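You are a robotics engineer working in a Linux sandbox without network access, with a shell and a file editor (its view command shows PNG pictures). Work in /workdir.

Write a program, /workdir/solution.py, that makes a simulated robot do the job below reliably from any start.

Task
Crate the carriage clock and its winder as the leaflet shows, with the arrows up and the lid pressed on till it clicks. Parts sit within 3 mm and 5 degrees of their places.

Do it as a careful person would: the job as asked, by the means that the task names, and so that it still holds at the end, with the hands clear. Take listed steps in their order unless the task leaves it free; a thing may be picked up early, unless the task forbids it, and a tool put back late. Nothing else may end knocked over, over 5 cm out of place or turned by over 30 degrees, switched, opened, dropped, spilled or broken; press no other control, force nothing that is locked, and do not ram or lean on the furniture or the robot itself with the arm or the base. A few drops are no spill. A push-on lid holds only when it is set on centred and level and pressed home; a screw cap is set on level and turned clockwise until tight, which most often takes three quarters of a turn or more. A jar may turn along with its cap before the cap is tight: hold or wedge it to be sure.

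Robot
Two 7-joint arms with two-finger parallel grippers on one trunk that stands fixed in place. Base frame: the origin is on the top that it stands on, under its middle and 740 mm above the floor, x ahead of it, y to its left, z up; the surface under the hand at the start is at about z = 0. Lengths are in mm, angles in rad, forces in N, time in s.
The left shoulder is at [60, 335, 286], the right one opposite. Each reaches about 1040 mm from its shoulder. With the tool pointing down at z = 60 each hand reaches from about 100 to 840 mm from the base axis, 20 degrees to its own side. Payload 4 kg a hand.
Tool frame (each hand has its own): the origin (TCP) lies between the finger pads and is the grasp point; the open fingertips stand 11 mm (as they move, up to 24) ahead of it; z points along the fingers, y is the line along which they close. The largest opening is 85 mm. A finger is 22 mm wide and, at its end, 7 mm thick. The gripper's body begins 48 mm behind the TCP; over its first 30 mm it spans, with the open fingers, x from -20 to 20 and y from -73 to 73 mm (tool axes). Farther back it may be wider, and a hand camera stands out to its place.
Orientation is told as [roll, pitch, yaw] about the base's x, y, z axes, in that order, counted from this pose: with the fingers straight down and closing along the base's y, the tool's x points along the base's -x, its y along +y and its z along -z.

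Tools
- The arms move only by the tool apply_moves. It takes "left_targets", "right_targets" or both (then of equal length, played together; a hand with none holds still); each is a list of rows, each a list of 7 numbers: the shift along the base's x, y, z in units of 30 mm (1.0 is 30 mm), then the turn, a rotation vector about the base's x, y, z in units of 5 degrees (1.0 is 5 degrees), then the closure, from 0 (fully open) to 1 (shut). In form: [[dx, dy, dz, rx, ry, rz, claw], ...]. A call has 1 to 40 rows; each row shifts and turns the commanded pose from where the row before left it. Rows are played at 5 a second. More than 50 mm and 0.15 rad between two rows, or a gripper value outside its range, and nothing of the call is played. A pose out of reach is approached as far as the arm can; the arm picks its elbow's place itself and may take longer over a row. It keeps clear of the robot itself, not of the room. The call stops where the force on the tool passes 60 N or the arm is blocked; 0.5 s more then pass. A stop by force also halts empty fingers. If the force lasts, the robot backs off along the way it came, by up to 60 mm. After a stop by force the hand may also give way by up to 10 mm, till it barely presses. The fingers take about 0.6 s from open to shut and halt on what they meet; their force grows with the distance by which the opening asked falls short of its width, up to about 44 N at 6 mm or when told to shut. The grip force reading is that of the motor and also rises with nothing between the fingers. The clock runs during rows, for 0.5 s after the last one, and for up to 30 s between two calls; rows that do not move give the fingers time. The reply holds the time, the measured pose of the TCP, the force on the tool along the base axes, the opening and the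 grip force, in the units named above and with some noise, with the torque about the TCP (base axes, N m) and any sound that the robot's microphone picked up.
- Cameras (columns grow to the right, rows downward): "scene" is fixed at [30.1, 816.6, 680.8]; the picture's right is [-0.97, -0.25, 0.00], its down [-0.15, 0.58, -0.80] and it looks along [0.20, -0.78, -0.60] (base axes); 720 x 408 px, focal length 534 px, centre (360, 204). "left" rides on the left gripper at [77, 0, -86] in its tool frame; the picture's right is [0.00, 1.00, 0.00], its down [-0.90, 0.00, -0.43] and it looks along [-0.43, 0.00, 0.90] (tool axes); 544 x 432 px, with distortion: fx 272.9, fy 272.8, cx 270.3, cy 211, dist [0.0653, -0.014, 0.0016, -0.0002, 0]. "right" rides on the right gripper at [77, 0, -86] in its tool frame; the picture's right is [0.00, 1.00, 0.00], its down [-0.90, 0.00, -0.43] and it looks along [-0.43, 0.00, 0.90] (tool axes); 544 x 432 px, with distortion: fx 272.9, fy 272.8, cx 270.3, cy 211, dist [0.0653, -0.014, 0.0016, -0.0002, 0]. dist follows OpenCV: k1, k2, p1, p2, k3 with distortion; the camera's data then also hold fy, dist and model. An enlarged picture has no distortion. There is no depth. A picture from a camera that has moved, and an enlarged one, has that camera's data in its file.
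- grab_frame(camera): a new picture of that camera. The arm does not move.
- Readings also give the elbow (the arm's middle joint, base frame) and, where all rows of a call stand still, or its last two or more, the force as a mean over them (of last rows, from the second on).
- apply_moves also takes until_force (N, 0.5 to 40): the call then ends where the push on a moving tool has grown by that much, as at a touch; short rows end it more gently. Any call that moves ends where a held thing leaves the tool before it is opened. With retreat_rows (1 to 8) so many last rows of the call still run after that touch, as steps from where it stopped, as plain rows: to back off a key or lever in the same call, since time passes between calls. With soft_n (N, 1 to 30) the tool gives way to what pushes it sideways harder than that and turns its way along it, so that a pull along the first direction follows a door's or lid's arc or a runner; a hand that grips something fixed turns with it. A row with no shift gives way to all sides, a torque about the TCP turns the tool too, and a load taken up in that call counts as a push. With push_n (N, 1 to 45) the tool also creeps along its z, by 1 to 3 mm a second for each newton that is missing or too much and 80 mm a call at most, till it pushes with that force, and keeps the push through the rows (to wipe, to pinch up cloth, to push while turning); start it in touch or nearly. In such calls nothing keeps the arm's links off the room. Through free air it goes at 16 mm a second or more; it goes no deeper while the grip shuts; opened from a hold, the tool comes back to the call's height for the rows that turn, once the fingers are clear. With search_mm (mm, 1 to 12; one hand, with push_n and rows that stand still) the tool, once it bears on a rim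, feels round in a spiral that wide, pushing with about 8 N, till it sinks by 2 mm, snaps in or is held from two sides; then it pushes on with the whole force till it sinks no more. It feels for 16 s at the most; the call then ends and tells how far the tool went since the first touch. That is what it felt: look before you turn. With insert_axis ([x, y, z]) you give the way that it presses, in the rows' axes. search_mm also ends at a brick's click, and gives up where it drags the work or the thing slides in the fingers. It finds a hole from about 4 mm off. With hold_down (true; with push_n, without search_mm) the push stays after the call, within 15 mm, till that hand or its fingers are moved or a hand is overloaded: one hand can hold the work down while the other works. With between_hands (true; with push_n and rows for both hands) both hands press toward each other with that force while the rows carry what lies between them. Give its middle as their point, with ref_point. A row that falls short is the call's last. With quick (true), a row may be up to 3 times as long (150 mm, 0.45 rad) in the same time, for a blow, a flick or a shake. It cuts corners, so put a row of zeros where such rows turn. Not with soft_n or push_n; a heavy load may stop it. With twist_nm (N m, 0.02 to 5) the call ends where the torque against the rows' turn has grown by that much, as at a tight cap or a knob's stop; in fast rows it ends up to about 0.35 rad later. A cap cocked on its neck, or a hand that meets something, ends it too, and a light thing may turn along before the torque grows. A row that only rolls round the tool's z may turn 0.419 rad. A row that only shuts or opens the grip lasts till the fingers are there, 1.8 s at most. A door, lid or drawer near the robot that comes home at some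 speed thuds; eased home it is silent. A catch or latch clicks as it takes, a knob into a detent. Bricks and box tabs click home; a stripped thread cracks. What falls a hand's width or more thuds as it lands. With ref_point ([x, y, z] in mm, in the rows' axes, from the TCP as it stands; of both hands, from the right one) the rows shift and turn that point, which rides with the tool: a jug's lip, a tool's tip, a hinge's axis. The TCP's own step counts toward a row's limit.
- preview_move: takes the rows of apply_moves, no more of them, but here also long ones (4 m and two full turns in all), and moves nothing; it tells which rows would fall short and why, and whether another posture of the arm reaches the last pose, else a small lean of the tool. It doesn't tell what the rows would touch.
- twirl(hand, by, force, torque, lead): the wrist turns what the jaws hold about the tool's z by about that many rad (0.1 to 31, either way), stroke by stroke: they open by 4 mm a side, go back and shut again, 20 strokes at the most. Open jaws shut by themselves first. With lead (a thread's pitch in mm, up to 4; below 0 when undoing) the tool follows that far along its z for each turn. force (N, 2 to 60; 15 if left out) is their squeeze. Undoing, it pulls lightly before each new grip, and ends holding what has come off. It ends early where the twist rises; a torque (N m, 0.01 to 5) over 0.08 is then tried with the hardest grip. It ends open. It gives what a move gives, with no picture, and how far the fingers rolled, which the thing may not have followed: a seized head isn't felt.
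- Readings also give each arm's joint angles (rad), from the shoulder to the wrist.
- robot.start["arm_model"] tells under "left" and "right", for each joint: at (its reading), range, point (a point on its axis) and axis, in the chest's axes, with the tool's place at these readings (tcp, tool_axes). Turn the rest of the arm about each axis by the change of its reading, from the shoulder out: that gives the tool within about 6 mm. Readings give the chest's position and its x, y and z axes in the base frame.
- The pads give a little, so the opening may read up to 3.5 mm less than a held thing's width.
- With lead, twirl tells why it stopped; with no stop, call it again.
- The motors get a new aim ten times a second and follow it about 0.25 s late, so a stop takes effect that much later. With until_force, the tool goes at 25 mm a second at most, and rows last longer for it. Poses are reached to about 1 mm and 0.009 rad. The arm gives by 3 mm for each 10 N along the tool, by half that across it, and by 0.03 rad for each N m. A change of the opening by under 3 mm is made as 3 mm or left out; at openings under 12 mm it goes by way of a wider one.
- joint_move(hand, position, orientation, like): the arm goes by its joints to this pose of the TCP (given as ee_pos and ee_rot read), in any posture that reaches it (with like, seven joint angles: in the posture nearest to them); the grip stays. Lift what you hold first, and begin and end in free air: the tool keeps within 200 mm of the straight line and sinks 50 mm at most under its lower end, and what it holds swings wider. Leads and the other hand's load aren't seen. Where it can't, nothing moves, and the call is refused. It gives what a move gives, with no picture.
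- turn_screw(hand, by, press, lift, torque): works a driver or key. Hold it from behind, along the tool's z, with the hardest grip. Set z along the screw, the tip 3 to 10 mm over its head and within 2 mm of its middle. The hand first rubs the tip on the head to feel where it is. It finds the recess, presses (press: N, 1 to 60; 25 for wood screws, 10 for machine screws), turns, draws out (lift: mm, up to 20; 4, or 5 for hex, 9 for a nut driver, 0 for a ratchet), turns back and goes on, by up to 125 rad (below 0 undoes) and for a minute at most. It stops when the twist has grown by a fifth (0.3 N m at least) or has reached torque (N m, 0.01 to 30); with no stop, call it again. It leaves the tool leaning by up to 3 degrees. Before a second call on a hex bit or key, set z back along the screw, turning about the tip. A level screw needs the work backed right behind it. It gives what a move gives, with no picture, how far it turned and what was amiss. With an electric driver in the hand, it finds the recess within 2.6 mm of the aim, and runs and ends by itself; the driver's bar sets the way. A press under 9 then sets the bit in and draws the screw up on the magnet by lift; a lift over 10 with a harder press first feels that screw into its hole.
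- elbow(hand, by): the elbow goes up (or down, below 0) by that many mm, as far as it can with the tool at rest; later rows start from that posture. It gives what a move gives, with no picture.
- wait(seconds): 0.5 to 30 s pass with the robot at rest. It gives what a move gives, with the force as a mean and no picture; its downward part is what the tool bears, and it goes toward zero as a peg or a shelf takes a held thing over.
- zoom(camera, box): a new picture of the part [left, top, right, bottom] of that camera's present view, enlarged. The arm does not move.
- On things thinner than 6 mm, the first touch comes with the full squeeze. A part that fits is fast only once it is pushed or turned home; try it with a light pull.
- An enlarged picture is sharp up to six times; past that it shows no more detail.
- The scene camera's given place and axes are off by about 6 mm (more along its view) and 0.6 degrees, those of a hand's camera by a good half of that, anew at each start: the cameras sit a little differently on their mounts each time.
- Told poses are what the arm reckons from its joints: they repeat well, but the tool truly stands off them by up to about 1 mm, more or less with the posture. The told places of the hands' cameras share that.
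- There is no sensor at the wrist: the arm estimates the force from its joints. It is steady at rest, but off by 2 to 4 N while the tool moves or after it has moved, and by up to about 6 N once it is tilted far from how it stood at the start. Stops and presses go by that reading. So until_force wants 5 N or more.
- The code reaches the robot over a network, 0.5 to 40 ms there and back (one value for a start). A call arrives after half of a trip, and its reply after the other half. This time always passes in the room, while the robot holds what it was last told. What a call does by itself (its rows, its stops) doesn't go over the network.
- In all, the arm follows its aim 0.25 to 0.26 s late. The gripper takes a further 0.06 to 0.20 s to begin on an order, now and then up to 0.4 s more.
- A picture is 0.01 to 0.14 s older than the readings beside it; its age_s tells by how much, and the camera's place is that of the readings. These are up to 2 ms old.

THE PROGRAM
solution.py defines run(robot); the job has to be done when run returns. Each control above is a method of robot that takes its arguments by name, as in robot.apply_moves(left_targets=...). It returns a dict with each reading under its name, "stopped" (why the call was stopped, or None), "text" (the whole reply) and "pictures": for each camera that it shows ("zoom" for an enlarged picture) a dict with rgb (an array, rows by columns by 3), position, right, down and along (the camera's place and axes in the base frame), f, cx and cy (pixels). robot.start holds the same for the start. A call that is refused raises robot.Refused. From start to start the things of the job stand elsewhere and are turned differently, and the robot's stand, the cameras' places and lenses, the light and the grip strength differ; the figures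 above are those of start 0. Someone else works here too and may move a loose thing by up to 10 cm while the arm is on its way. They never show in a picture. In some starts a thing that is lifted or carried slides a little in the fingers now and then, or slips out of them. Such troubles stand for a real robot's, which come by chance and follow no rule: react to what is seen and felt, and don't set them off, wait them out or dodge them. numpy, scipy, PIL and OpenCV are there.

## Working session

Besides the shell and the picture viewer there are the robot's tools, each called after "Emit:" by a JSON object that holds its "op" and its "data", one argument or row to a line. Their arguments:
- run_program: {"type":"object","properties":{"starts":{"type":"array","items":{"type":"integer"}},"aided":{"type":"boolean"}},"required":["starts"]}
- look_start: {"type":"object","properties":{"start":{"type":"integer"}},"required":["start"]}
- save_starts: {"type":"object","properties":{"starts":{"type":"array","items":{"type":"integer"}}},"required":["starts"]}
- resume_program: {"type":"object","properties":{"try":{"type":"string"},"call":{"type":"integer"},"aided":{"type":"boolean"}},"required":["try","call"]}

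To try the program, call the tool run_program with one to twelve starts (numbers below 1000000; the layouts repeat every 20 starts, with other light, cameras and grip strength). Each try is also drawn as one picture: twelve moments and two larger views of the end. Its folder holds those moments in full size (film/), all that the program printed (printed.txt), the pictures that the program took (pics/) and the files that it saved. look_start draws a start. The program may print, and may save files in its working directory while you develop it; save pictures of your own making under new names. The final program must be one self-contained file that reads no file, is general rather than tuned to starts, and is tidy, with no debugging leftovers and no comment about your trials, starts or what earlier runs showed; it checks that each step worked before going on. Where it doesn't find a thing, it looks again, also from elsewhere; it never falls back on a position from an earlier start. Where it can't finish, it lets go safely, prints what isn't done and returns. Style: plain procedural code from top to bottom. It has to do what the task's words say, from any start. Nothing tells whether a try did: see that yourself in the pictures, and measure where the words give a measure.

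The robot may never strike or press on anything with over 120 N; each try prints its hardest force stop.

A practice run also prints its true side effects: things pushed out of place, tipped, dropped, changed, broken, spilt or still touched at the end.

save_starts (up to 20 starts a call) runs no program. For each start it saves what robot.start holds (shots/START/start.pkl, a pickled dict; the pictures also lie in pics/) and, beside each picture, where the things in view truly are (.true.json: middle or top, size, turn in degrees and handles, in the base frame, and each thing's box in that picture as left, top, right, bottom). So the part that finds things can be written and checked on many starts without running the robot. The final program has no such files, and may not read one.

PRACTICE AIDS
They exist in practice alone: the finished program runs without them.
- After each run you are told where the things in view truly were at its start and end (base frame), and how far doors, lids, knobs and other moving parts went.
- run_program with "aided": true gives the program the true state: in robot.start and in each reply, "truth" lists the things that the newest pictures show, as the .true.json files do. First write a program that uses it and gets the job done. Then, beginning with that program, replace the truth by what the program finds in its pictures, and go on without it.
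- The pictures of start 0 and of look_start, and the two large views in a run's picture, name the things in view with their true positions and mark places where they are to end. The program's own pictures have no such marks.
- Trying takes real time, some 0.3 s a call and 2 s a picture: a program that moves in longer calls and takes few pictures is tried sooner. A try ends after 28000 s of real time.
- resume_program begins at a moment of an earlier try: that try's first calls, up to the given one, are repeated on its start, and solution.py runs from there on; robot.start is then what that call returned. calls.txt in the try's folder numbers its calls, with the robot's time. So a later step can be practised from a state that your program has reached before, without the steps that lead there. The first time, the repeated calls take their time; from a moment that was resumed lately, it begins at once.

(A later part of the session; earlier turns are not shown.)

```bash
cd /workdir; sed -n 1,420p /tmp/core.py
```

```text
"""Crates a carriage clock and its winder in the leaflet's order: bed, winder, clock, cap, posts, panels, lid.

Each part is found by fitting a model of its edges to the hand cameras' pictures. It is then taken, measured
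again in the fingers, lined up with the parts that it goes into, lowered by feel and checked in its place.

Poses are 4 x 4 matrices in the robot's base frame, lengths are in mm. A part's own frame lies at
the middle of its bounding box, x along its long side, z up. The crate's frame lies on the bench
under the middle of the crate base, x to the robot's right, y away from the robot.
"""
import functools
import itertools

import cv2
import numpy as np
from scipy.sparse.csgraph import dijkstra
from scipy.spatial.transform import Rotation

X, Y, Z = np.eye(3)
SIDES = (-1, 1)


# ---------------------------------------------------------------- poses and boxes

def pose(place=(0, 0, 0), axes=np.eye(3)):
    matrix = np.eye(4)
    matrix[:3, :3], matrix[:3, 3] = axes, place
    return matrix


def turn(vector):
    return Rotation.from_rotvec(vector).as_matrix()


def spin(degrees, axis=Z):
    return pose(axes=turn(np.radians(degrees) * axis))


def inverse(frame):
    return pose(-frame[:3, :3].T @ frame[:3, 3], frame[:3, :3].T)


def carry(frame, points):
    """Points given in a frame, in the frame's parent."""
    return np.asarray(points, float) @ frame[:3, :3].T + frame[:3, 3]


def unit(vectors):
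    return vectors / (np.linalg.norm(vectors, axis=-1, keepdims=True) + 1e-12)


def difference(start, end):
    """The shift and the rotation vector that lead from one pose to another."""
    return end[:3, 3] - start[:3, 3], Rotation.from_matrix(end[:3, :3] @ start[:3, :3].T).as_rotvec()


def apart(one, other):
    """How far two poses differ, in mm and in degrees."""
    shift, rotation = difference(one, other)
    return np.linalg.norm(shift), np.degrees(np.linalg.norm(rotation))


def raised(frames, height):
    return pose((0, 0, height)) @ frames


def backed(tools, length):
    return tools @ pose((0, 0, -length))


def levelled(frame):
    """A pose tipped the shortest way to have one of its axes upright."""
    axis = frame[:3, np.argmax(np.abs(frame[2, :3]))]
    return pose(frame[:3, 3], Rotation.align_vectors([Z], [axis * np.sign(axis[2])])[0].as_matrix() @ frame[:3, :3])


def upside_down(frame):
    return frame[2, 2] < -0.7


def yaw_of(frame):
    return np.degrees(np.arctan2(frame[1, 0], frame[0, 0]))


def box(middle, size):
    """A box as its middle and half sizes."""
    return (*middle, *(np.array(size) / 2))


def span(x, y, z):
    """A box from its three ranges."""
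    return box([np.mean(x), np.mean(y), np.mean(z)], [np.ptp(x), np.ptp(y), np.ptp(z)])


def placed(frame, boxes):
    """Boxes given in a frame, as rows of middle, half sizes and axes in the base frame."""
    boxes = np.array(boxes, float).reshape(-1, 6)
    return np.hstack([carry(frame, boxes[:, :3]), boxes[:, 3:], np.tile(frame[:3, :3].ravel(), (len(boxes), 1))])


NOTHING = np.zeros((0, 15))


def moved(frames, boxes):
    """Placed boxes carried by each of several frames."""
    result = np.empty((len(frames), *boxes.shape))
    result[..., :3] = boxes[:, :3] @ frames[:, :3, :3].transpose(0, 2, 1) + frames[:, None, :3, 3]
    result[..., 3:6] = boxes[:, 3:6]
    result[..., 6:] = (frames[:, None, :3, :3] @ boxes[:, 6:].reshape(-1, 3, 3)).reshape(len(frames), len(boxes), 9)
    return result


def distances(points, boxes):
    """From each point to each box."""
    axes = boxes[:, 6:].reshape(-1, 3, 3).transpose(2, 1, 0)
    beyond = (np.abs(points @ axes[k] - (boxes[:, :3].T * axes[k]).sum(0)) - boxes[:, 3 + k] for k in range(3))
    return np.sqrt(sum(np.maximum(gap, 0) ** 2 for gap in beyond))


def clearance(frames, boxes, obstacles, enough=25):
    """For each frame, the least gap between the boxes that it carries and the obstacles."""
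    mine = moved(frames, boxes).reshape(-1, 15)
    near, other = np.nonzero(distances(mine[:, :3], obstacles)
                             < np.linalg.norm(mine[:, 3:6], axis=1)[:, None] + enough)
    a, b = mine[near], obstacles[other]
    axes_a, axes_b = (v[:, 6:].reshape(-1, 3, 3).transpose(0, 2, 1) for v in (a, b))
    lines = unit(np.concatenate([axes_a, axes_b, np.cross(axes_a[:, :, None], axes_b[:, None]).reshape(-1, 9, 3)], 1))
    gaps = (np.abs(lines @ (b[:, :3] - a[:, :3])[..., None])
            - np.abs(lines @ axes_a.transpose(0, 2, 1)) @ a[:, 3:6, None]
            - np.abs(lines @ axes_b.transpose(0, 2, 1)) @ b[:, 3:6, None])[..., 0]
    gaps[np.linalg.norm(lines, axis=2) < 0.99] = -np.inf
    least = np.full(len(frames), float(enough))
    np.minimum.at(least, near // len(boxes), gaps.max(1))
    return least


# ---------------------------------------------------------------- the parts and the room

MAT, DECK, RIM = 14, 54, 149        # heights of the board's mat, the base's deck and the posts' tops
SOCKETS = [(72 * a, 43 * b) for b in (1, -1) for a in (1, -1)]


def rounded(radius, boxes):
    return [(*entry, radius) for entry in boxes]


def slotted(x, y, z, floor, holes):
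    """A block with square-cornered holes, given by their x and y ranges, that reach down to a floor."""
    xs, ys = (sorted({*limits, *(v for hole in holes for v in hole[k])}) for k, limits in enumerate((x, y)))
    cells = itertools.product(itertools.pairwise(xs), itertools.pairwise(ys))
    return [span(x, y, (z[0], floor))] + [
        span(u, v, (floor, z[1])) for u, v in cells
        if not any(a[0] < np.mean(u) < a[1] and b[0] < np.mean(v) < b[1] for a, b in holes)]


def within(points, boxes):
    return (np.abs(points[:, None] - boxes[:, :3]) < boxes[:, 3:6]).all(2).any(1)


def outline(solids, spacing):
    """Points on the outer edges of a union of rounded boxes, as rows of place, two face normals and radius."""
    solids, rows = np.array(solids, float), []
    for solid, k, a, b in itertools.product(solids, range(3), SIDES, SIDES):
        along, one, two = np.roll(np.eye(3), -k, 0) * [[1], [a], [b]]
        length = solid[3 + k] - solid[6] - 0.5
        count = max(round(2 * length / spacing), 6) if length > 1 else 0
        for share in (np.arange(count) + 0.5) / count * 2 - 1:
            rows.append([*(solid[:3] + (one + two) * solid[3:6] + along * length * share), *one, *two, solid[6]])
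    rows = np.array(rows)
    buried = [within(rows[:, :3] + 0.1 * (a * rows[:, 3:6] + b * rows[:, 6:9]), solids)
              for a, b in ((1, 1), (1, -1), (-1, 1))]
    return rows[~np.any(buried, axis=0)]


def rim(corners, normal, spacing, bevel=0):
    """Edge points like those of outline round a flat, convex face; with a bevel, they show only from its front."""
    rows, corners = [], np.array(corners, float)
    for start, end in zip(corners, np.roll(corners, 1, 0)):
        outward = unit(np.cross(end - start, normal))
        outward *= np.sign(outward @ (start - corners.mean(0)))
        count, flank = max(round(np.linalg.norm(end - start) / spacing), 1), unit(outward + bevel * normal)
        rows += [[*(start + (end - start) * (k + 0.5) / count), *normal, *flank, 0.3] for k in range(count)]
    return np.array(rows)


def model(size, solids, **more):
    """A shape of rounded boxes, with its edges for the cameras and its bounding box as the hull to keep clear of."""
    edges = outline(solids, max(size) / 30)
    return {'size': size, 'solids': solids, 'edges': edges, 'hull': [box((0, 0, 0), size)], **more}


def block(size, radius, **more):
    return model(size, rounded(radius, [box((0, 0, 0), size)]), **more)


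def mouth_of(x, y, z):
    """The rim of an opening in a part's upper or lower face."""
    return model((np.ptp(x), np.ptp(y), 1), rounded(0.1, [span(x, y, (z - 0.1, z + 0.1))]))


def window(ahead, aside):
    """The edges round a side of the clock's case, which is set back between its plates and pillars."""
    corners = [ahead + side * aside + z * Z for side, z in ((-1, -26.7), (1, -26.7), (1, 27.4), (-1, 27.4))]
    return rim(corners, unit(ahead), 2.4) * ([1] * 6 + [-1] * 3 + [0])


# Tints: ranges of log(red / green), of log(blue / green) and of the brightness over that of the surroundings.
WOOD = ((0.12, 0.7), (-1.05, -0.22), (0, 99))
BRASS = ((-0.05, 0.8), (-9, -0.62), (0, 99))
WHITE = ((-0.15, 0.27), (-0.38, 0.2), (1.45, 99))
BLUE = ((-9, -0.18), (0.03, 9), (0, 99))
GREY = ((-0.2, 0.27), (-0.38, 0.25), (0, 99))

UPRIGHT, FLAT, ON_END, LEANING = [pose()], [spin(90, X)], [spin(90, Y)], [spin(18, X), spin(18, Y)]
HALF_TURNS, OVER = [pose(), spin(180)], spin(180, X)

BASE = slotted((-92, 92), (-63, 63), (-12, 20), -4, [((x - 10.4, x + 10.4), (y - 10.4, y + 10.4)) for x, y in SOCKETS])
BED = slotted((-59, 59), (-29, 29), (-15, 15), -5, [((-32, 32), (-21, 21))])
POST = [box((0, 0, 0), (8, 8, 119))] + [box((6.55 * a, 6.55 * b, 0), (6.7, 6.7, 119)) for a in SIDES for b in SIDES]
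LID = [span((-88, 88), (-59, 59), (-17, -3)), span((-55, 55), (-11, 11), (-5, 17))]

CLOCK = (rounded(1.9, [span((-30.7, 30.7), (-19.8, 19.8), z) for z in ((-36, -26.7), (27.4, 33.4))])
         + rounded(0, [span((-28.5, 28.5), (-16.3, 16.3), (-33, 30))]))
PILLARS = rounded(3, [box((27.45 * a, 16.3 * b, 0), (6, 6, 60)) for a in SIDES for b in SIDES])
HANDLE = rounded(1.3, [span((-12, 12), (10.6, 13.4), (33, 35.8))]
                 + [span((a * 16.6, a * 19.4), (-3, 8), (33, 35.8)) for a in SIDES])
CLOCK_EDGES = np.vstack([outline(CLOCK + PILLARS, 2.4)] + [window(16.3 * s * Y, 24.7 * X) for s in SIDES]
                        + [window(28.5 * s * X, 13.8 * Y) for s in SIDES])

BOW = [(x * s, z) for s in SIDES for x, z in [(4, 5), (12, 11), (12, 22), (9, 25)][::s]]
WINDER = rounded(0, [span((-11.5, 11.5), (-2, 2), (11, 22)), span((-2.4, 2.4), (-2.4, 2.4), (-25, 5))])
WINDER_EDGES = np.vstack([outline(rounded(3.5, [span((-3.5, 3.5), (-3.5, 3.5), (-28, 8))]), 1.5)]
                         + [rim([(x, 2 * s, z) for x, z in BOW], s * Y, 1.5) for s in SIDES]
                         + [rim([(3.5 * np.cos(a), 3.5 * np.sin(a), -25) for a in np.arange(0, 6.2, 0.3)], -Z, 1)])
# On the mat its flanks mirror the dark, so that it looks thinner.
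WINDER_LYING = np.vstack([outline(rounded(2.8, [span((-2.8, 2.8), (-2.8, 2.8), (-27.3, 7.3))]), 1.5)]
                         + [rim([(0.97 * x, 2.4 * s, 0.97 * z + 0.45) for x, z in BOW], s * Y, 1.5, 3) for s in SIDES])

# rests: the ways a part may lie           alike: the turns that leave it as good as before
# plain: a simpler shape to search with    twins: the turns that only its mark tells apart
# depth: how far it goes into its place    short: how much of that it slides by itself
# hollow: tells its top from its bottom    holds: closing axis, width and point for the pads, the best first
KINDS = {
    'base': model((184, 126, 40), rounded(0.6, BASE), tint=WOOD, rests=UPRIGHT),
    'leaflet': block((420, 2, 297), 0.6, tint=GREY),
    'bed': model(
        (118, 58, 30), rounded(0.6, BED), hull=BED, tint=WHITE, rests=UPRIGHT + LEANING + ON_END + [OVER],
        alike=UPRIGHT, twins=HALF_TURNS, mark=mouth_of((42.5, 51.5), (-4.5, 4.5), 15),
        hollow=mouth_of((-32, 32), (-21, 21), 15), depth=6, soft=True,
        holds=[(Y, 58, (x, 0, 5)) for x in (0, -15, 15, -30, 30, -45, 45)]
        + [(X, 27, (45.5 * s, 0, 9)) for s in SIDES] + [(Y, 58, (30 * s, 0, -5)) for s in SIDES]),
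    'winder': model(
        (24, 7, 50), WINDER, edges=WINDER_EDGES, lying=WINDER_LYING, tint=BRASS, rests=FLAT + UPRIGHT + [spin(110, X)],
        hull=[span((-12, 12), (-2, 2), (5, 25)), span((-3.5, 3.5), (-3.5, 3.5), (-25, 5))], alike=HALF_TURNS, depth=20,
        holds=[(X, 24, (0, 0, z)) for z in (20, 23)] + [(X, 24, (0, y, 16.5)) for y in (-8, 8, -13, 13)]
        + [(Z, 50, (0, y, 0)) for y in (-8, 8, -13, 13)]),
    'clock': model(
        (62, 40, 72), CLOCK, edges=CLOCK_EDGES, tint=BRASS, rests=UPRIGHT + LEANING + FLAT + ON_END, alike=UPRIGHT,
        plain=model((62, 40, 72), rounded(1.7, [span((-31, 31), (-20, 20), (-36, 33))]), proof=0.45),
        twins=[pose(-1.5 * Z) @ spin(90 * k, Y) @ half @ pose(1.5 * Z) for k in range(4) for half in HALF_TURNS],
        mark=model((40, 20, 3), HANDLE), depth=20,
        holds=[(Y, 40, (x, 0, z)) for x in (0, -14, 14) for z in (22, 30)]
        + [(X, 62, (0, y, z)) for z in (24, 12, 0) for y in (0, -8, 8)] + [(Z, 72, (x, 0, 0)) for x in (0, -14, 14)]),
    'cap': block(
        (84, 58, 23), 0.6, tint=BLUE, rests=UPRIGHT + LEANING + ON_END, alike=HALF_TURNS,
        hollow=mouth_of((-32, 32), (-21, 21), -11.5), depth=12, soft=True,
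        holds=[(Y, 58, (x, 0, z)) for z in (3, 9, -6) for x in (0, -18, 18)]),
    'post': model(
        (20, 20, 119), rounded(0.4, POST), hull=POST, tint=WHITE, rests=UPRIGHT + FLAT, depth=24,
        alike=[spin(90 * k) @ spin(flip, X) for k in range(4) for flip in (0, 180)],
        holds=[(axis, 20, (0, 0, z)) for axis in (X, Y) for z in (42, 25)]
        + [(axis, 20, 7 * s * np.cross(axis, Z) + z * Z) for axis in (X, Y) for s in SIDES for z in (42, -42)]),
    'long panel': block(
        (134, 5, 94), 0.5, tint=WOOD, rests=FLAT + UPRIGHT, alike=HALF_TURNS, depth=95, short=15,
        thin=True, holds=[(Y, 5, (x, 0, 44)) for x in (-12, 12)]),
    'short panel': block(
        (76, 5, 94), 0.5, tint=WOOD, rests=FLAT + UPRIGHT, alike=HALF_TURNS, depth=95,
        thin=True, holds=[(Y, 5, (0, 0, 34))]),
    'lid': model(
        (176, 118, 34), rounded(0.5, LID[:1]) + rounded(2, LID[1:]), hull=LID, tint=WOOD, rests=UPRIGHT,
        alike=HALF_TURNS, depth=8, holds=[(Y, 22, (x, 0, z)) for x in (0, -15, 15) for z in (10, 15)]),
}

# In the leaflet's order. name: kind, its place in the finished crate, the parts that it goes into, and the
# rack in which the job board keeps it, in the crate's frame (None: it lies loose).
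PARTS = {
    'base': ('base', pose((0, 0, DECK - 20)), [], None),
    'foam bed': ('bed', pose((0, 0, DECK + 15)), ['base'], None),
    'winder': ('winder', pose((47, 0, 89)), ['foam bed'], pose((-345, -85, 43))),
    'clock': ('clock', pose((0, 0, 100)), ['foam bed'], None),
    'foam cap': ('cap', pose((0, 0, 135.5)), ['clock'], None),
    **{f'post {i + 1}': ('post', pose((x, y, RIM - 59.5)), ['base'], pose((-170 - 65 * i, 100, 77.5)))
       for i, (x, y) in enumerate(SOCKETS)},
    'far panel': ('long panel', pose((0, 43, 101)), ['post 1', 'post 2'], pose((210, 60, 61))),
    'near panel': ('long panel', pose((0, -43, 101)), ['post 3', 'post 4'], pose((210, 115, 61))),
    'left panel': ('short panel', pose((-72, 0, 101)) @ spin(90), ['post 2', 'post 4'], pose((355, 60, 61))),
    'right panel': ('short panel', pose((72, 0, 101)) @ spin(90), ['post 1', 'post 3'], pose((355, 115, 61))),
    'lid': ('lid', pose((0, 0, RIM + 9)), [f'post {i + 1}' for i in range(4)], None),
}

# The job board and the room, in the crate's frame.
BOARD = span((-440, 440), (-155, 155), (0, MAT))
BLOCKS = ([span((s * 62, s * 101), (t * 33, t * 72), (MAT, 30)) for s in SIDES for t in SIDES]
          + [box((-345, -85, 22), (22, 22, 16))])
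GROUND = [BOARD, *BLOCKS, span((-92, 92), (-63, 63), (MAT, DECK))]      # what a loose thing may lie on
FIXTURES = (BLOCKS + [box((-170 - 65 * i, 100, 22), (34, 34, 16)) for i in range(4)]
            + [box((x + s * reach, y, 20), (16, 20, 12)) for x, reach in ((210, 45), (355, 19)) for y in (60, 115)
               for s in SIDES])
ROOM = ([span((-900, 900), (60, 420), (654, 1200)), span((-900, 900), (64, 105), (642, 654))]       # shelf
        + [span((x - 14, x + 14), (105, 420), (615, 654)) for x in (-775, -262, 262, 775)]          # brackets
        + [span((-900, 900), (400, 500), (0, 1200)), span((820, 900), (-900, 500), (0, 1200)),      # walls
           span((-790, -560), (-150, 90), (0, 55)), span((495, 740), (-120, 50), (0, 110))])        # cloths
LEAFLET = pose((0, 250, 132.5)) @ spin(-27, X)      # about where its sheet leans

# In the base frame. Until the crate has been found, the hands keep out of all the room that things may take.
UNKNOWN = placed(pose(), [span((345, 900), (-1200, 1200), (642, 1200)), span((90, 700), (-1200, 1200), (0, 150))])
BENCH = placed(pose(), [span((-1500, 1500), (-1500, 1500), (-50, 0))])
ROBOT = placed(pose(), [box((60, 330 * s, 170), (96, 96, 340)) for s in SIDES]
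               + [box((0, 0, 50), (90, 90, 100)), span((-90, 65), (-32, 32), (70, 130)),
                  span((-110, 35), (-25, 25), (130, 420))])

# What is known. 'crate', 'leaflet', 'parts': where they are; 'left', 'right': each arm's readings, camera and
# load; 'busy': the hand at work; 'chance': the random numbers for planning ways.
state = {}


def shape_of(name):
    return KINDS[PARTS[name][0]]


def things(without=()):
    """The robot's trunk and the things on the bench that have been found, as placed boxes."""
    found = [placed(frame, shape_of(name)['hull']) for name, frame in state['parts'].items() if name not in without]
    if state['crate'] is not None:
        found += [placed(state['crate'], FIXTURES), state['leaflet']]
    return np.vstack([ROBOT] + found)


def obstacles(without=(), floor=True):
    """All that the arms have to keep clear of."""
    room = UNKNOWN if state['crate'] is None else placed(state['crate'], ROOM + [BOARD] * floor)
    return np.vstack([things(without), room] + [BENCH] * floor)


# ---------------------------------------------------------------- the arms

HANDS = {'left': 1, 'right': -1}
DOWN = np.diag([-1.0, 1.0, -1.0])   # the tool's axes at roll, pitch and yaw of zero
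UPPER_ARM, FOREARM, WRIST = 420.8, 314.3, 309.5
GIRTHS = np.array([48] * 3 + [64] + [48] * 9)           # the arm's radius at points along it; most at the elbow
STROKE = 85
STILL = (0 * Z, 0 * Z)
TUCKED = np.array([0, -0.12, 0, 2.07, 0, 1.19, 0])      # joint angles with the elbow back and the hand high


def fingertip(opening):
    """How far the fingertips stand ahead of the TCP."""
    return np.sqrt(57.15 ** 2 - (opening / 2 - 5) ** 2) - 32.1


def gripper(opening):
    """The hand as boxes in the tool frame."""
    tip, half = fingertip(opening), opening / 2
    boxes = [span((-20, 20), (-40, 40), (-78, -48)), span((-39, 39), (-42, 42), (-170, -78)),
             span((-58, -28), (-16, 16), (-115, -73)), span((60, 103), (-16, 16), (-119, -75)),
             span((30, 86), (-46, 46), (-168, -132))]
    for s in SIDES:
        boxes += [span((-11, 11), (s * half, s * (half + 7.5)), (tip - 6, tip)),
                  span((-11, 11), (s * half, s * (half + 15)), (tip - 39, tip - 6)),
                  span((-18, 18), (s * half, s * (half + 36)), (tip - 66, tip - 39)),
                  span((-18, 18), (s * 30, s * max(half + 35, 66)), (tip - 106, tip - 60))]
    return placed(pose(), boxes)


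def posture(hand, tools):
    """The joint angles that reach tool poses with the elbow up, and their least margin to a joint's end (rad)."""
    side = HANDS[hand]
    reach = tools[:, :3, 3] - WRIST * tools[:, :3, 2] - (60, 330 * side, 286)
    length = np.linalg.norm(reach, axis=1)
    heading = np.arctan2(reach[:, 1], reach[:, 0])
    bend = np.arccos(np.clip((length ** 2 - UPPER_ARM ** 2 - FOREARM ** 2) / (2 * UPPER_ARM * FOREARM), -1, 1))
    lean = np.arccos(reach[:, 2] / length) - np.arctan2(FOREARM * np.sin(bend), UPPER_ARM + FOREARM * np.cos(bend))
    local = Rotation.from_euler('ZY', np.c_[heading, lean + bend]).inv().as_matrix() @ tools[:, :3, :3]
    swing = np.arctan2(local[:, 1, 2], local[:, 0, 2])
    nod = np.arccos(np.clip(local[:, 2, 2], -1, 1))
    roll = np.arctan2(-local[:, 2, 1], local[:, 2, 0])
    margin = np.min([2 - np.abs(heading), 3 * (2.53 - bend), bend - 0.25, 1.9 - np.abs(swing), 2.04 - nod, nod - 0.05,
                     3.05 - np.abs(roll)], axis=0)
    return np.c_[-side * heading, lean, 0 * lean, bend, side * swing, nod, side * roll], margin


def forward(hand, joints):
    """The tool poses for joint angles, and points along the arm from the shoulder to the hand."""
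    side = HANDS[hand]
    angles = joints * (-side, 1, side, 1, side, 1, side) + (0, 0, 0, 0, 0, 0, np.pi)
    upper = Rotation.from_euler('ZYZ', angles[:, :3]).as_matrix()
    fore = upper @ Rotation.from_euler('YZ', angles[:, 3:5]).as_matrix()
    shoulder = np.tile((60.0, 330 * side, 286), (len(joints), 1))
    elbow = shoulder + UPPER_ARM * upper[:, :, 2]
    wrist = elbow + FOREARM * fore[:, :, 2]
    tools = np.tile(np.eye(4), (len(joints), 1, 1))
    tools[:, :3, :3] = fore @ Rotation.from_euler('YZ', angles[:, 5:]).as_matrix()
    tools[:, :3, 3] = wrist + WRIST * tools[:, :3, 2]
    points = [np.linspace(shoulder, elbow, 7)[3:], np.linspace(elbow, wrist, 7)[1:],
              np.linspace(wrist, wrist + 140 * tools[:, :3, 2], 4)[1:]]
    return tools, np.concatenate(points).transpose(1, 0, 2)


def arm_gaps(points, boxes):
    """For each posture, the gap between the arm's links and the boxes."""
    return (distances(points, boxes).min(2) - GIRTHS).min(1)


def arm_fits(hand, tools, boxes):
    """For each tool pose, whether the arm reaches it with its links clear of the boxes."""
    joints, margin = posture(hand, tools)
    return (margin > 0.15) & (arm_gaps(forward(hand, joints)[1], boxes) > 8)


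def other(hand):
    return 'left' if hand == 'right' else 'right'
```

```bash
cd /workdir; sed -n 420,800p /tmp/core.py
```

```text
    return 'left' if hand == 'right' else 'right'


def arm_boxes(hand):
    """An arm as it stands, for the other one to keep clear of."""
    points = forward(hand, state[hand]['joints'][None])[1][0]
    return np.vstack([placed(pose(), [box(point, (110, 110, 110)) for point in points]),
                      moved(state[hand]['at'][None], hand_boxes(hand))[0]])


def hand_boxes(hand):
    """The hand with what it holds, in the tool frame."""
    arm = state[hand]
    boxes = gripper(arm['opening'])
    if arm['load']:
        boxes = np.vstack([boxes, placed(arm['grip'], shape_of(arm['load'])['hull'])])
    return boxes


def note(reply):
    """Keeps the readings of a reply."""
    for hand in HANDS:
        arm, axes = state[hand], Rotation.from_euler('xyz', reply[hand + '_ee_rot']).as_matrix() @ DOWN
        arm.update(at=pose(reply[hand + '_ee_pos'], axes), opening=reply[hand + '_opening'],
                   force=np.array(reply[hand + '_contact_force']), joints=np.array(reply[hand + '_joint angles']))
        if arm['load']:
            state['parts'][arm['load']] = arm['at'] @ arm['grip']
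    return reply


def play(robot, hand, steps, **options):
    """Plays steps, each a shift and a rotation vector, with the fingers as they were last set."""
    rows = [np.r_[shift / 30, np.degrees(rotation) / 5, state[hand]['closure']].tolist() for shift, rotation in steps]
    return note(robot.apply_moves(**{hand + '_targets': rows}, **options))


def shift_hand(robot, hand, target, step=25, **options):
    """A straight move by what a hand lacks to a pose, in rows of at most step mm."""
    shift, rotation = difference(state[hand]['at'], target)
    count = min(int(max(np.linalg.norm(shift) / step, np.linalg.norm(rotation) / 0.1)) + 1, 40)
    return play(robot, hand, [(shift / count, rotation / count)] * count, **options)


def steer(robot, hand, target, tip=(0, 0, 0)):
    """Brings a hand to a pose, and a point that it carries closely so.

    The joints ignore very small orders, so each correction ends with a short way down.
    """
    if max(apart(state[hand]['at'], target)) > 5:
        shift_hand(robot, hand, target, step=10)
    for gain in (1, 0.8, 0.6, 0.6):
        shift, rotation = difference(state[hand]['at'], target)
        miss = carry(target, tip) - carry(state[hand]['at'], tip)
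        if np.linalg.norm(miss * (1, 1, 0.3)) < 0.3 and np.linalg.norm(rotation) < 0.005:
            break
        correction = (gain * shift.clip(-8, 8) + 4 * Z, gain * rotation.clip(-0.08, 0.08))
        play(robot, hand, [correction, STILL, (-4 * Z, 0 * Z)])


def set_fingers(robot, hand, opening):
    closure = float(np.clip(1 - opening / STROKE, 0, 1))
    if closure != state[hand]['closure']:
        state[hand]['closure'] = closure
        play(robot, hand, [STILL])


def sweep(hand, start, end):
    """Tool poses and arm points along a move by the joints; None if the robot would take another way."""
    count = int(np.abs(end - start).max() / 0.03) + 2
    tools, points = forward(hand, np.linspace(start, end, count))
    places = tools[:, :3, 3]
    along = unit(places[-1] - places[0])
    astray = (places - places[0]) - np.outer(np.clip((places - places[0]) @ along, 0, None), along)
    if np.linalg.norm(astray, axis=1).max() > 160 or places[:, 2].min() < min(places[0, 2], places[-1, 2]) - 35:
        return None
    return tools, points


def waypoints(hand, ends):
    """Two tool poses, followed by some above them and some at random between them and a tucked arm."""
    start, chance = state[hand]['joints'], state['chance']
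    mixed = start + chance.uniform(-0.4, 1.4, (200, 1)).clip(0, 1) * (posture(hand, ends)[0][1] - start)
    mixed[::3, 6] += chance.normal(0, 0.7, len(mixed[::3]))
    mixed[120:, 1:6] += chance.uniform(0.2, 1, (80, 1)) * (TUCKED - mixed[120:])[:, 1:6]
    stops = forward(hand, mixed)[0]
    stops[::4, :3, :3] = turn(-0.3 * Y) @ stops[::4, :3, :3]
    stops[:120, :3, 3] += chance.normal((-25, 0, 50), 55, (120, 3))
    return np.concatenate([ends, *(raised(ends, height) for height in (30, 60, 100, 150)), stops])


def route(hand, end, world, margin):
    """Poses by way of which the joints take a hand to the end, clear of the world; None if none are found.

    Near an end that lies closer to something than the margin, the gap has only to grow with the distance.
    """
    arm, boxes = state[hand], hand_boxes(hand)
    ends = np.array([arm['at'], end])
    stops = waypoints(hand, ends)
    joints, spare = posture(hand, stops)
    joints[0], spare[0] = arm['joints'], 1
    modelled, links = forward(hand, joints[:2])
    gaps = np.minimum(clearance(ends, boxes, world), clearance(modelled, boxes, world))
    tight = np.array([gaps, arm_gaps(links, world)]) - 1.5

    def clear(tools, points):
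        away = np.linalg.norm(tools[:, None, :3, 3] - ends[:, :3, 3], axis=2)
        needed = np.min(tight[:, None] + np.maximum(away - 10, 0) / 15, axis=2).clip(None, margin)
        return (clearance(tools, boxes, world) >= needed[0]) & (arm_gaps(points, world) >= needed[1])

    usable = (spare > 0.05) & clear(stops, forward(hand, joints)[1])
    legs = np.abs(joints - joints[:, None]).max(2)
    costs = np.where(usable & usable[:, None], legs + 0.4, np.inf)
    checked = set()
    while len(checked) < 500:
        lengths, previous = dijkstra(costs, indices=1, return_predecessors=True)
        if np.isinf(lengths[0]):
            break
        path = [0]
        while path[-1] != 1:
            path.append(previous[path[-1]])
        for a, b in itertools.pairwise(path):
            if (a, b) not in checked:
                checked.add((a, b))
                leg = sweep(hand, joints[a], joints[b])
                if leg is None or not clear(*leg).all():
                    costs[a, b] = costs[b, a] = np.inf
                    costs += 0.015 * legs ** 2      # the more ways are barred, the shorter the legs to try
                    break
        else:
            return stops[path[1:]]
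    return None


def surroundings(hand):
    """What a hand and its load have to keep clear of."""
    return np.vstack([obstacles([state[hand]['load']]), arm_boxes(other(hand))])


def travel(robot, hand, target):
    """Takes a hand to a pose through free air. Returns whether it got there with what it holds."""
    arm = state[hand]
    if max(apart(arm['at'], target)) < 2:
        return True
    for margin in (15, 7):
        corners = route(hand, target, surroundings(hand), margin)
        if corners is not None:
            break
    else:
        return False
    for corner in corners:
        try:
            reply = note(robot.joint_move(
                hand=hand, position=corner[:3, 3].tolist(), like=posture(hand, corner[None])[0][0].tolist(),
                orientation=Rotation.from_matrix(corner[:3, :3] @ DOWN).as_euler('xyz').tolist()))
        except robot.Refused:
            return False
        if reply['stopped']:
            return False
    return True


def feasible(hand, tools, gap):
    """Those of some tool poses at which hand and arm stand free, with the joint travel to each."""
    world = obstacles([state[hand]['load']])
    tools = tools[arm_fits(hand, tools, world)]
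    tools = tools[clearance(tools, hand_boxes(hand), world) > gap] if len(tools) else tools
    return tools, np.abs(posture(hand, tools)[0] - state[hand]['joints']).max(1) if len(tools) else np.zeros(0)


def park(robot, hand):
    """Swings an arm out to its own side, as far as the room allows."""
    roll = np.clip(state[hand]['joints'][6], -2.7, 2.7)
    tools = forward(hand, TUCKED + [(-heading, 0, 0, 0, 0, 0, roll) for heading in (1.2, 0.9, 0.6, 0.3, 0)])[0]
    return any(travel(robot, hand, tool) for tool in feasible(hand, tools, 20)[0])


def take_turn(robot, hand):
    """Gets the other arm out of a hand's way."""
    if state['busy'] != hand and park(robot, other(hand)):
        state['busy'] = hand


def draw_back(robot):
    """Brings both hands out from under the shelf, low enough to pass below its edge."""
    for hand, arm in ((hand, state[hand]) for hand in HANDS):
        place = arm['at'][:3, 3]
        if place[0] > 290:
            for x in (place[0], 270):
                shift_hand(robot, hand, pose((x, place[1], 225), arm['at'][:3, :3]), step=35)


# ---------------------------------------------------------------- measuring poses by their edges

def reach_of(eye, rays, boxes):
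    """How many of its own lengths each ray from the eye goes before it enters a box."""
    axes = boxes[:, 6:].reshape(-1, 3, 3)
    origin = np.einsum('bj,bjk->bk', eye - boxes[:, :3], axes)
    rays = (rays @ axes.transpose(1, 0, 2).reshape(3, -1)).reshape(len(rays), len(boxes), 3) + 1e-9
    low, high = ((side * boxes[:, 3:6] - origin) / rays for side in SIDES)
    enters, leaves = np.minimum(low, high).max(2), np.maximum(low, high).min(2)
    return np.where((0 < enters) & (enters < leaves), enters, 1e9).min(1)


def project(view, points):
    """The pixels of points, and their depths."""
    local = carry(inverse(view['at']), points)
    return view['f'] * local[..., :2] / np.maximum(local[..., 2:], 1) + view['centre'], local[..., 2]


def in_picture(view, pixels, border=4):
    return ((pixels > border) & (pixels < np.array(view['rgb'].shape[1::-1]) - 1 - border)).all(-1)


def has_tint(colours, tint, *lustre):
    """Whether colours lie in the ranges of a tint; their brightness counts only if it is given."""
    red, green, blue = np.moveaxis(np.log(colours + 4), -1, 0)
    measures = (red - green, blue - green, *lustre)
    return np.all([(low < measure) & (measure < high) for measure, (low, high) in zip(measures, tint)], axis=0)


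def seen_edges(view, shape, frame, blockers):
    """The points of a shape's edges that a view shows, and the edges' directions, with the shape on their left."""
    edges, eye = shape['lying' if 'lying' in shape and abs(frame[2, 2]) < 0.3 else 'edges'], view['at'][:3, 3]
    points, radius = carry(frame, edges[:, :3]), edges[:, 9:]
    one, two = edges[:, 3:6] @ frame[:3, :3].T, edges[:, 6:9] @ frame[:3, :3].T
    along, sight = np.cross(one, two), unit(eye - points)
    facing = np.array([(sight * normal).sum(1) for normal in (one, two)])
    crease = facing.min(0) > 0
    along *= np.sign((np.cross(along, sight) * (one + two)).sum(1, keepdims=True))
    outward = unit(np.cross(along, sight))
    keep = np.where(crease, (facing.min(0) > 0.12) & (radius[:, 0] < 2.5), facing.max(0) > 0.05)
    keep &= in_picture(view, project(view, points)[0])
    own = placed(frame, np.array(shape['solids'])[:, :6])
    keep[keep] = reach_of(eye, (points + 0.3 * (one + two))[keep] - eye, np.vstack([own, blockers])) > 1
    points += radius * (np.where(crease[:, None], unit(one + two), outward) - one - two)
    return points[keep], along[keep]


def displaced(pivot, change):
    """The motion by a shift and a rotation vector, both given in the pivot's frame."""
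    return pivot @ pose(change[:3], turn(change[3:])) @ inverse(pivot)


def edge_profiles(view, points, along, pivot, step, count, tint):
    """Across each edge point: the picture's contrast in steps of so many pixels, and how motions move the point."""
    pixels, depth = project(view, points)
    tangent = unit(project(view, points + along)[0] - pixels)
    normal = tangent[:, ::-1] * (1, -1)
    image = cv2.GaussianBlur(view['rgb'], (0, 0), max(0.6 * step, 0.7))
    line = pixels[:, None] + normal[:, None] * step * np.arange(-count - 1, count + 2)[:, None]
    colours = np.mean([cv2.remap(image, (line + tangent[:, None] * slide).astype(np.float32), None, cv2.INTER_LINEAR,
                                 borderMode=cv2.BORDER_REPLICATE) for slide in (-3, -1.5, 0, 1.5, 3)], axis=0)
    contrast = np.linalg.norm(colours[:, 2:] - colours[:, :-2], axis=2) / (colours.mean((1, 2))[:, None] + 30)
    if tint is WOOD:        # its edges are faint against the crate, so those of other colours are played down
        contrast *= 0.2 + 0.8 * cv2.blur(has_tint(colours[:, 2:], tint).astype(np.float32), (3, 1), anchor=(0, 0))
    rays = np.c_[normal, -(normal * (pixels - view['centre'])).sum(1) / view['f']] * view['f'] / depth[:, None]
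    rays = rays @ view['at'][:3, :3].T @ pivot[:3, :3]
    return contrast, np.c_[rays, np.cross(carry(inverse(pivot), points), rays)] / step


def hunt(contrast, slopes, centre):
    """The change, in units of the expected spread, that lays most edge points on contrast."""
    chance, count = np.random.default_rng(0), contrast.shape[1] // 2
    strength = (contrast / (contrast + 0.15)).astype(np.float32)
    best, scatter = np.zeros(6), np.eye(6)
    for blur in (2.0, 1.2, 0.8, 0.5):
        soft = np.pad(cv2.GaussianBlur(strength, (9, 1), blur), ((0, 0), (1, 1)))
        tries = np.vstack([best, chance.multivariate_normal(best, scatter, 1500)])
        columns = np.clip(np.rint(tries @ slopes.T).astype(int) + count + 1, 0, 2 * count + 2)
        score = soft[np.arange(len(soft)), columns].mean(1) - 0.002 * ((tries + centre) ** 2).sum(1)
        order = np.argsort(-score)
        best, scatter = tries[order[0]], 0.7 * np.cov(tries[order[:40]].T) + 0.02 * scatter
    return best


def nearest_edges(contrast):
    """For each profile, how many steps away its best edge lies, and how clear that is (0 to 1)."""
    count, rows = contrast.shape[1] // 2, np.arange(len(contrast))
    inner = contrast[:, 1:-1]
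    peaks = inner * (inner >= contrast[:, :-2]) * (inner > contrast[:, 2:])
    best = np.argmax(peaks * np.exp(-np.linspace(-1.5, 1.5, 2 * count - 1) ** 2), axis=1)
    before, peak, after = (contrast[rows, best + k] for k in range(3))
    offset = best + 1 - count + np.clip(0.5 * (after - before) / (2 * peak - before - after + 1e-9), -0.5, 0.5)
    return offset, np.clip((peaks[rows, best] - 0.03) / 0.09, 0, 1)


def fit(views, shape, frame, spread, blockers, pivot=None, roam=True):
    """Fits a shape's pose to the edges in some views; unless it may roam, to the nearest edges.

    spread tells how far off the given pose may be, along and about the pivot's axes (mm, degrees).
    Returns the pose, the share of its edge points that the views confirm, and their number.
    """
    pivot = pose(frame[:3, 3]) if pivot is None else pivot
    spread = np.r_[spread[:3], np.radians(spread[3:])]
    change = np.zeros(6)
    for share in (1, 0.4) * roam + (0, 0, 0):
        motion, found = displaced(pivot, change * spread), []
        for view in views:
            points, along = seen_edges(view, shape, motion @ frame, np.vstack([blockers, view['hand']]))
            if len(points) > 3:
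                scale = view['f'] / project(view, points)[1].mean()
                reach = 2.5 * scale * (spread[:3].max() + spread[3:].max() * np.linalg.norm(shape['size']) / 4)
                step = max(share * reach / 30, 0.15 * scale, 0.7)
                contrast, slopes = edge_profiles(view, points, along, motion @ pivot, step, 30 if share else 7,
                                                 shape.get('tint'))
                found.append((contrast, slopes * spread))
        if not found:
            return frame, 0, 0
        contrast, slopes = (np.vstack(column) for column in zip(*found))
        if share:
            change += share * hunt(contrast, share * slopes, change / share if share == 1 else np.zeros(6))
            continue
        offset, clearness = nearest_edges(contrast)
        update = np.zeros(6)
        for width in (3, 1.5, 1):
            weight = clearness / (1 + ((offset - slopes @ update) / width) ** 2) * min(30 / len(offset), 0.5)
            update = np.linalg.solve(slopes.T * weight @ slopes + np.eye(6), slopes.T * weight @ offset - change)
        change += update
    support = np.mean(np.minimum(2 * clearness, 1) * (np.abs(offset - slopes @ update) < 2.5))
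    return displaced(pivot, change * spread) @ frame, support, len(offset)


# ---------------------------------------------------------------- finding things

def clues(view, tint, blockers):
    """A reduced copy of a view with maps of its edges by direction, of a tint, and of the blockers' depths."""
    scale = min((view['at'][2, 3] - 20) / view['f'], 1)
    rgb = cv2.GaussianBlur(cv2.resize(view['rgb'], None, fx=scale, fy=scale, interpolation=cv2.INTER_AREA), (0, 0), 0.7)
    small = dict(view, rgb=rgb, f=view['f'] * scale, centre=(view['centre'] + 0.5) * scale - 0.5)
    down, across = np.gradient(rgb, axis=(0, 1)) / (cv2.blur(rgb.mean(2), (5, 5))[..., None] + 30)
    slopes = [np.linalg.norm(np.cos(a) * down - np.sin(a) * across, axis=2) for a in np.arange(8) * np.pi / 8]
    contrast = np.maximum(slopes - np.roll(slopes, 4, 0) * 1.5, 0)
    small['edges'] = (contrast / (contrast + 0.06)).astype(np.float32)
    lustre = rgb.mean(2) / (cv2.morphologyEx(cv2.medianBlur(rgb.mean(2), 5), cv2.MORPH_OPEN, np.ones((91, 91))) + 10)
    tinted = cv2.morphologyEx(has_tint(rgb, tint, lustre).astype(np.uint8), cv2.MORPH_OPEN, np.ones((2, 2)))
    small['tinted'] = cv2.morphologyEx(tinted, cv2.MORPH_CLOSE, np.ones((41, 41)))
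    if tint is WHITE:       # the gaps that are filled may be shadows, but not things of another hue
        small['tinted'] &= has_tint(rgb, tint)
    rays = rays_of(small, np.mgrid[:rgb.shape[1]:4, :rgb.shape[0]:4].T + 1.5)
    depth = reach_of(view['at'][:3, 3], rays.reshape(-1, 3), np.vstack([blockers, view['hand']]))
    small['depth'] = cv2.erode(depth.reshape(rays.shape[:2]), np.ones((3, 3)))
    return small


def rays_of(view, pixels):
    """The directions in which some pixels look, each of depth one."""
    return np.insert((pixels - view['centre']) / view['f'], 2, 1, axis=-1) @ view['at'][:3, :3].T


def likeness(views, shape, frames, blur):
    """How much better than chance the views show a shape's edges and tint at each of some poses."""
    edges = shape['edges'][np.random.default_rng(0).permutation(len(shape['edges']))[:90]].astype(np.float32)
    total = np.zeros(len(frames))
    for view in views:
        local = (inverse(view['at']) @ frames).astype(np.float32)
        points, one, two = (local[:, :3, :3] @ edges[:, k:k + 3].T for k in (0, 3, 6))
        points += local[:, :3, 3:]
        facing = np.minimum((points * one).sum(1), (points * two).sum(1)) < 0
        along = local[:, :3, :3] @ np.cross(edges[:, 3:6], edges[:, 6:9]).T
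        along = along[:, :2] * points[:, 2:] - points[:, :2] * along[:, 2:]
        direction = np.rint(np.arctan2(along[:, 1], along[:, 0]) * 8 / np.pi).astype(int) % 8
        patch = np.ones((2 * int(blur) + 1,) * 2)
        strength = np.array([cv2.GaussianBlur(cv2.dilate(layer, patch), (0, 0), blur) for layer in view['edges']])
        for spots, weight in ((points, 1), (0.8 * points + 0.2 * local[:, :3, 3:], 0.5)):
            pixels = view['f'] * spots[:, :2] / np.maximum(spots[:, 2:], 1) + view['centre'][:, None] + 0.5
            column, row = (np.clip(pixels[:, k], 0, view['rgb'].shape[1 - k] - 1).astype(int) for k in (0, 1))
            seen = facing & (np.abs(pixels - np.stack([column, row], 1)).max(1) < 1) & (spots[:, 2] > 50)
            seen &= spots[:, 2] < view['depth'][row // 4, column // 4]
            values = strength[direction, row, column] - 0.3 if weight == 1 else view['tinted'][row, column] - 0.6
            total += weight * (values * seen).sum(1) / np.maximum(facing.sum(1), 1)
    return total


def resting(shape, frames):
    """Poses shifted up or down so that the shape rests on the bench, the mat or the crate base."""
    share = np.mgrid[-1:1:9j, -1:1:9j, -1:1:9j].reshape(3, -1).T
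    share = share[(np.abs(share) == 1).sum(1) > 1] * shape['size'] / 2
    points, floor, frames = frames[:, :3] @ np.insert(share, 3, 1, 1).T, MAT, frames.copy()
    if state['crate'] is not None:
        x, y, _ = carry(inverse(state['crate']), points.transpose(2, 0, 1)).T
        floor = np.max([(z + h) * (np.abs(x - a) < u) * (np.abs(y - b) < v) for a, b, z, u, v, h in GROUND], axis=0)
```

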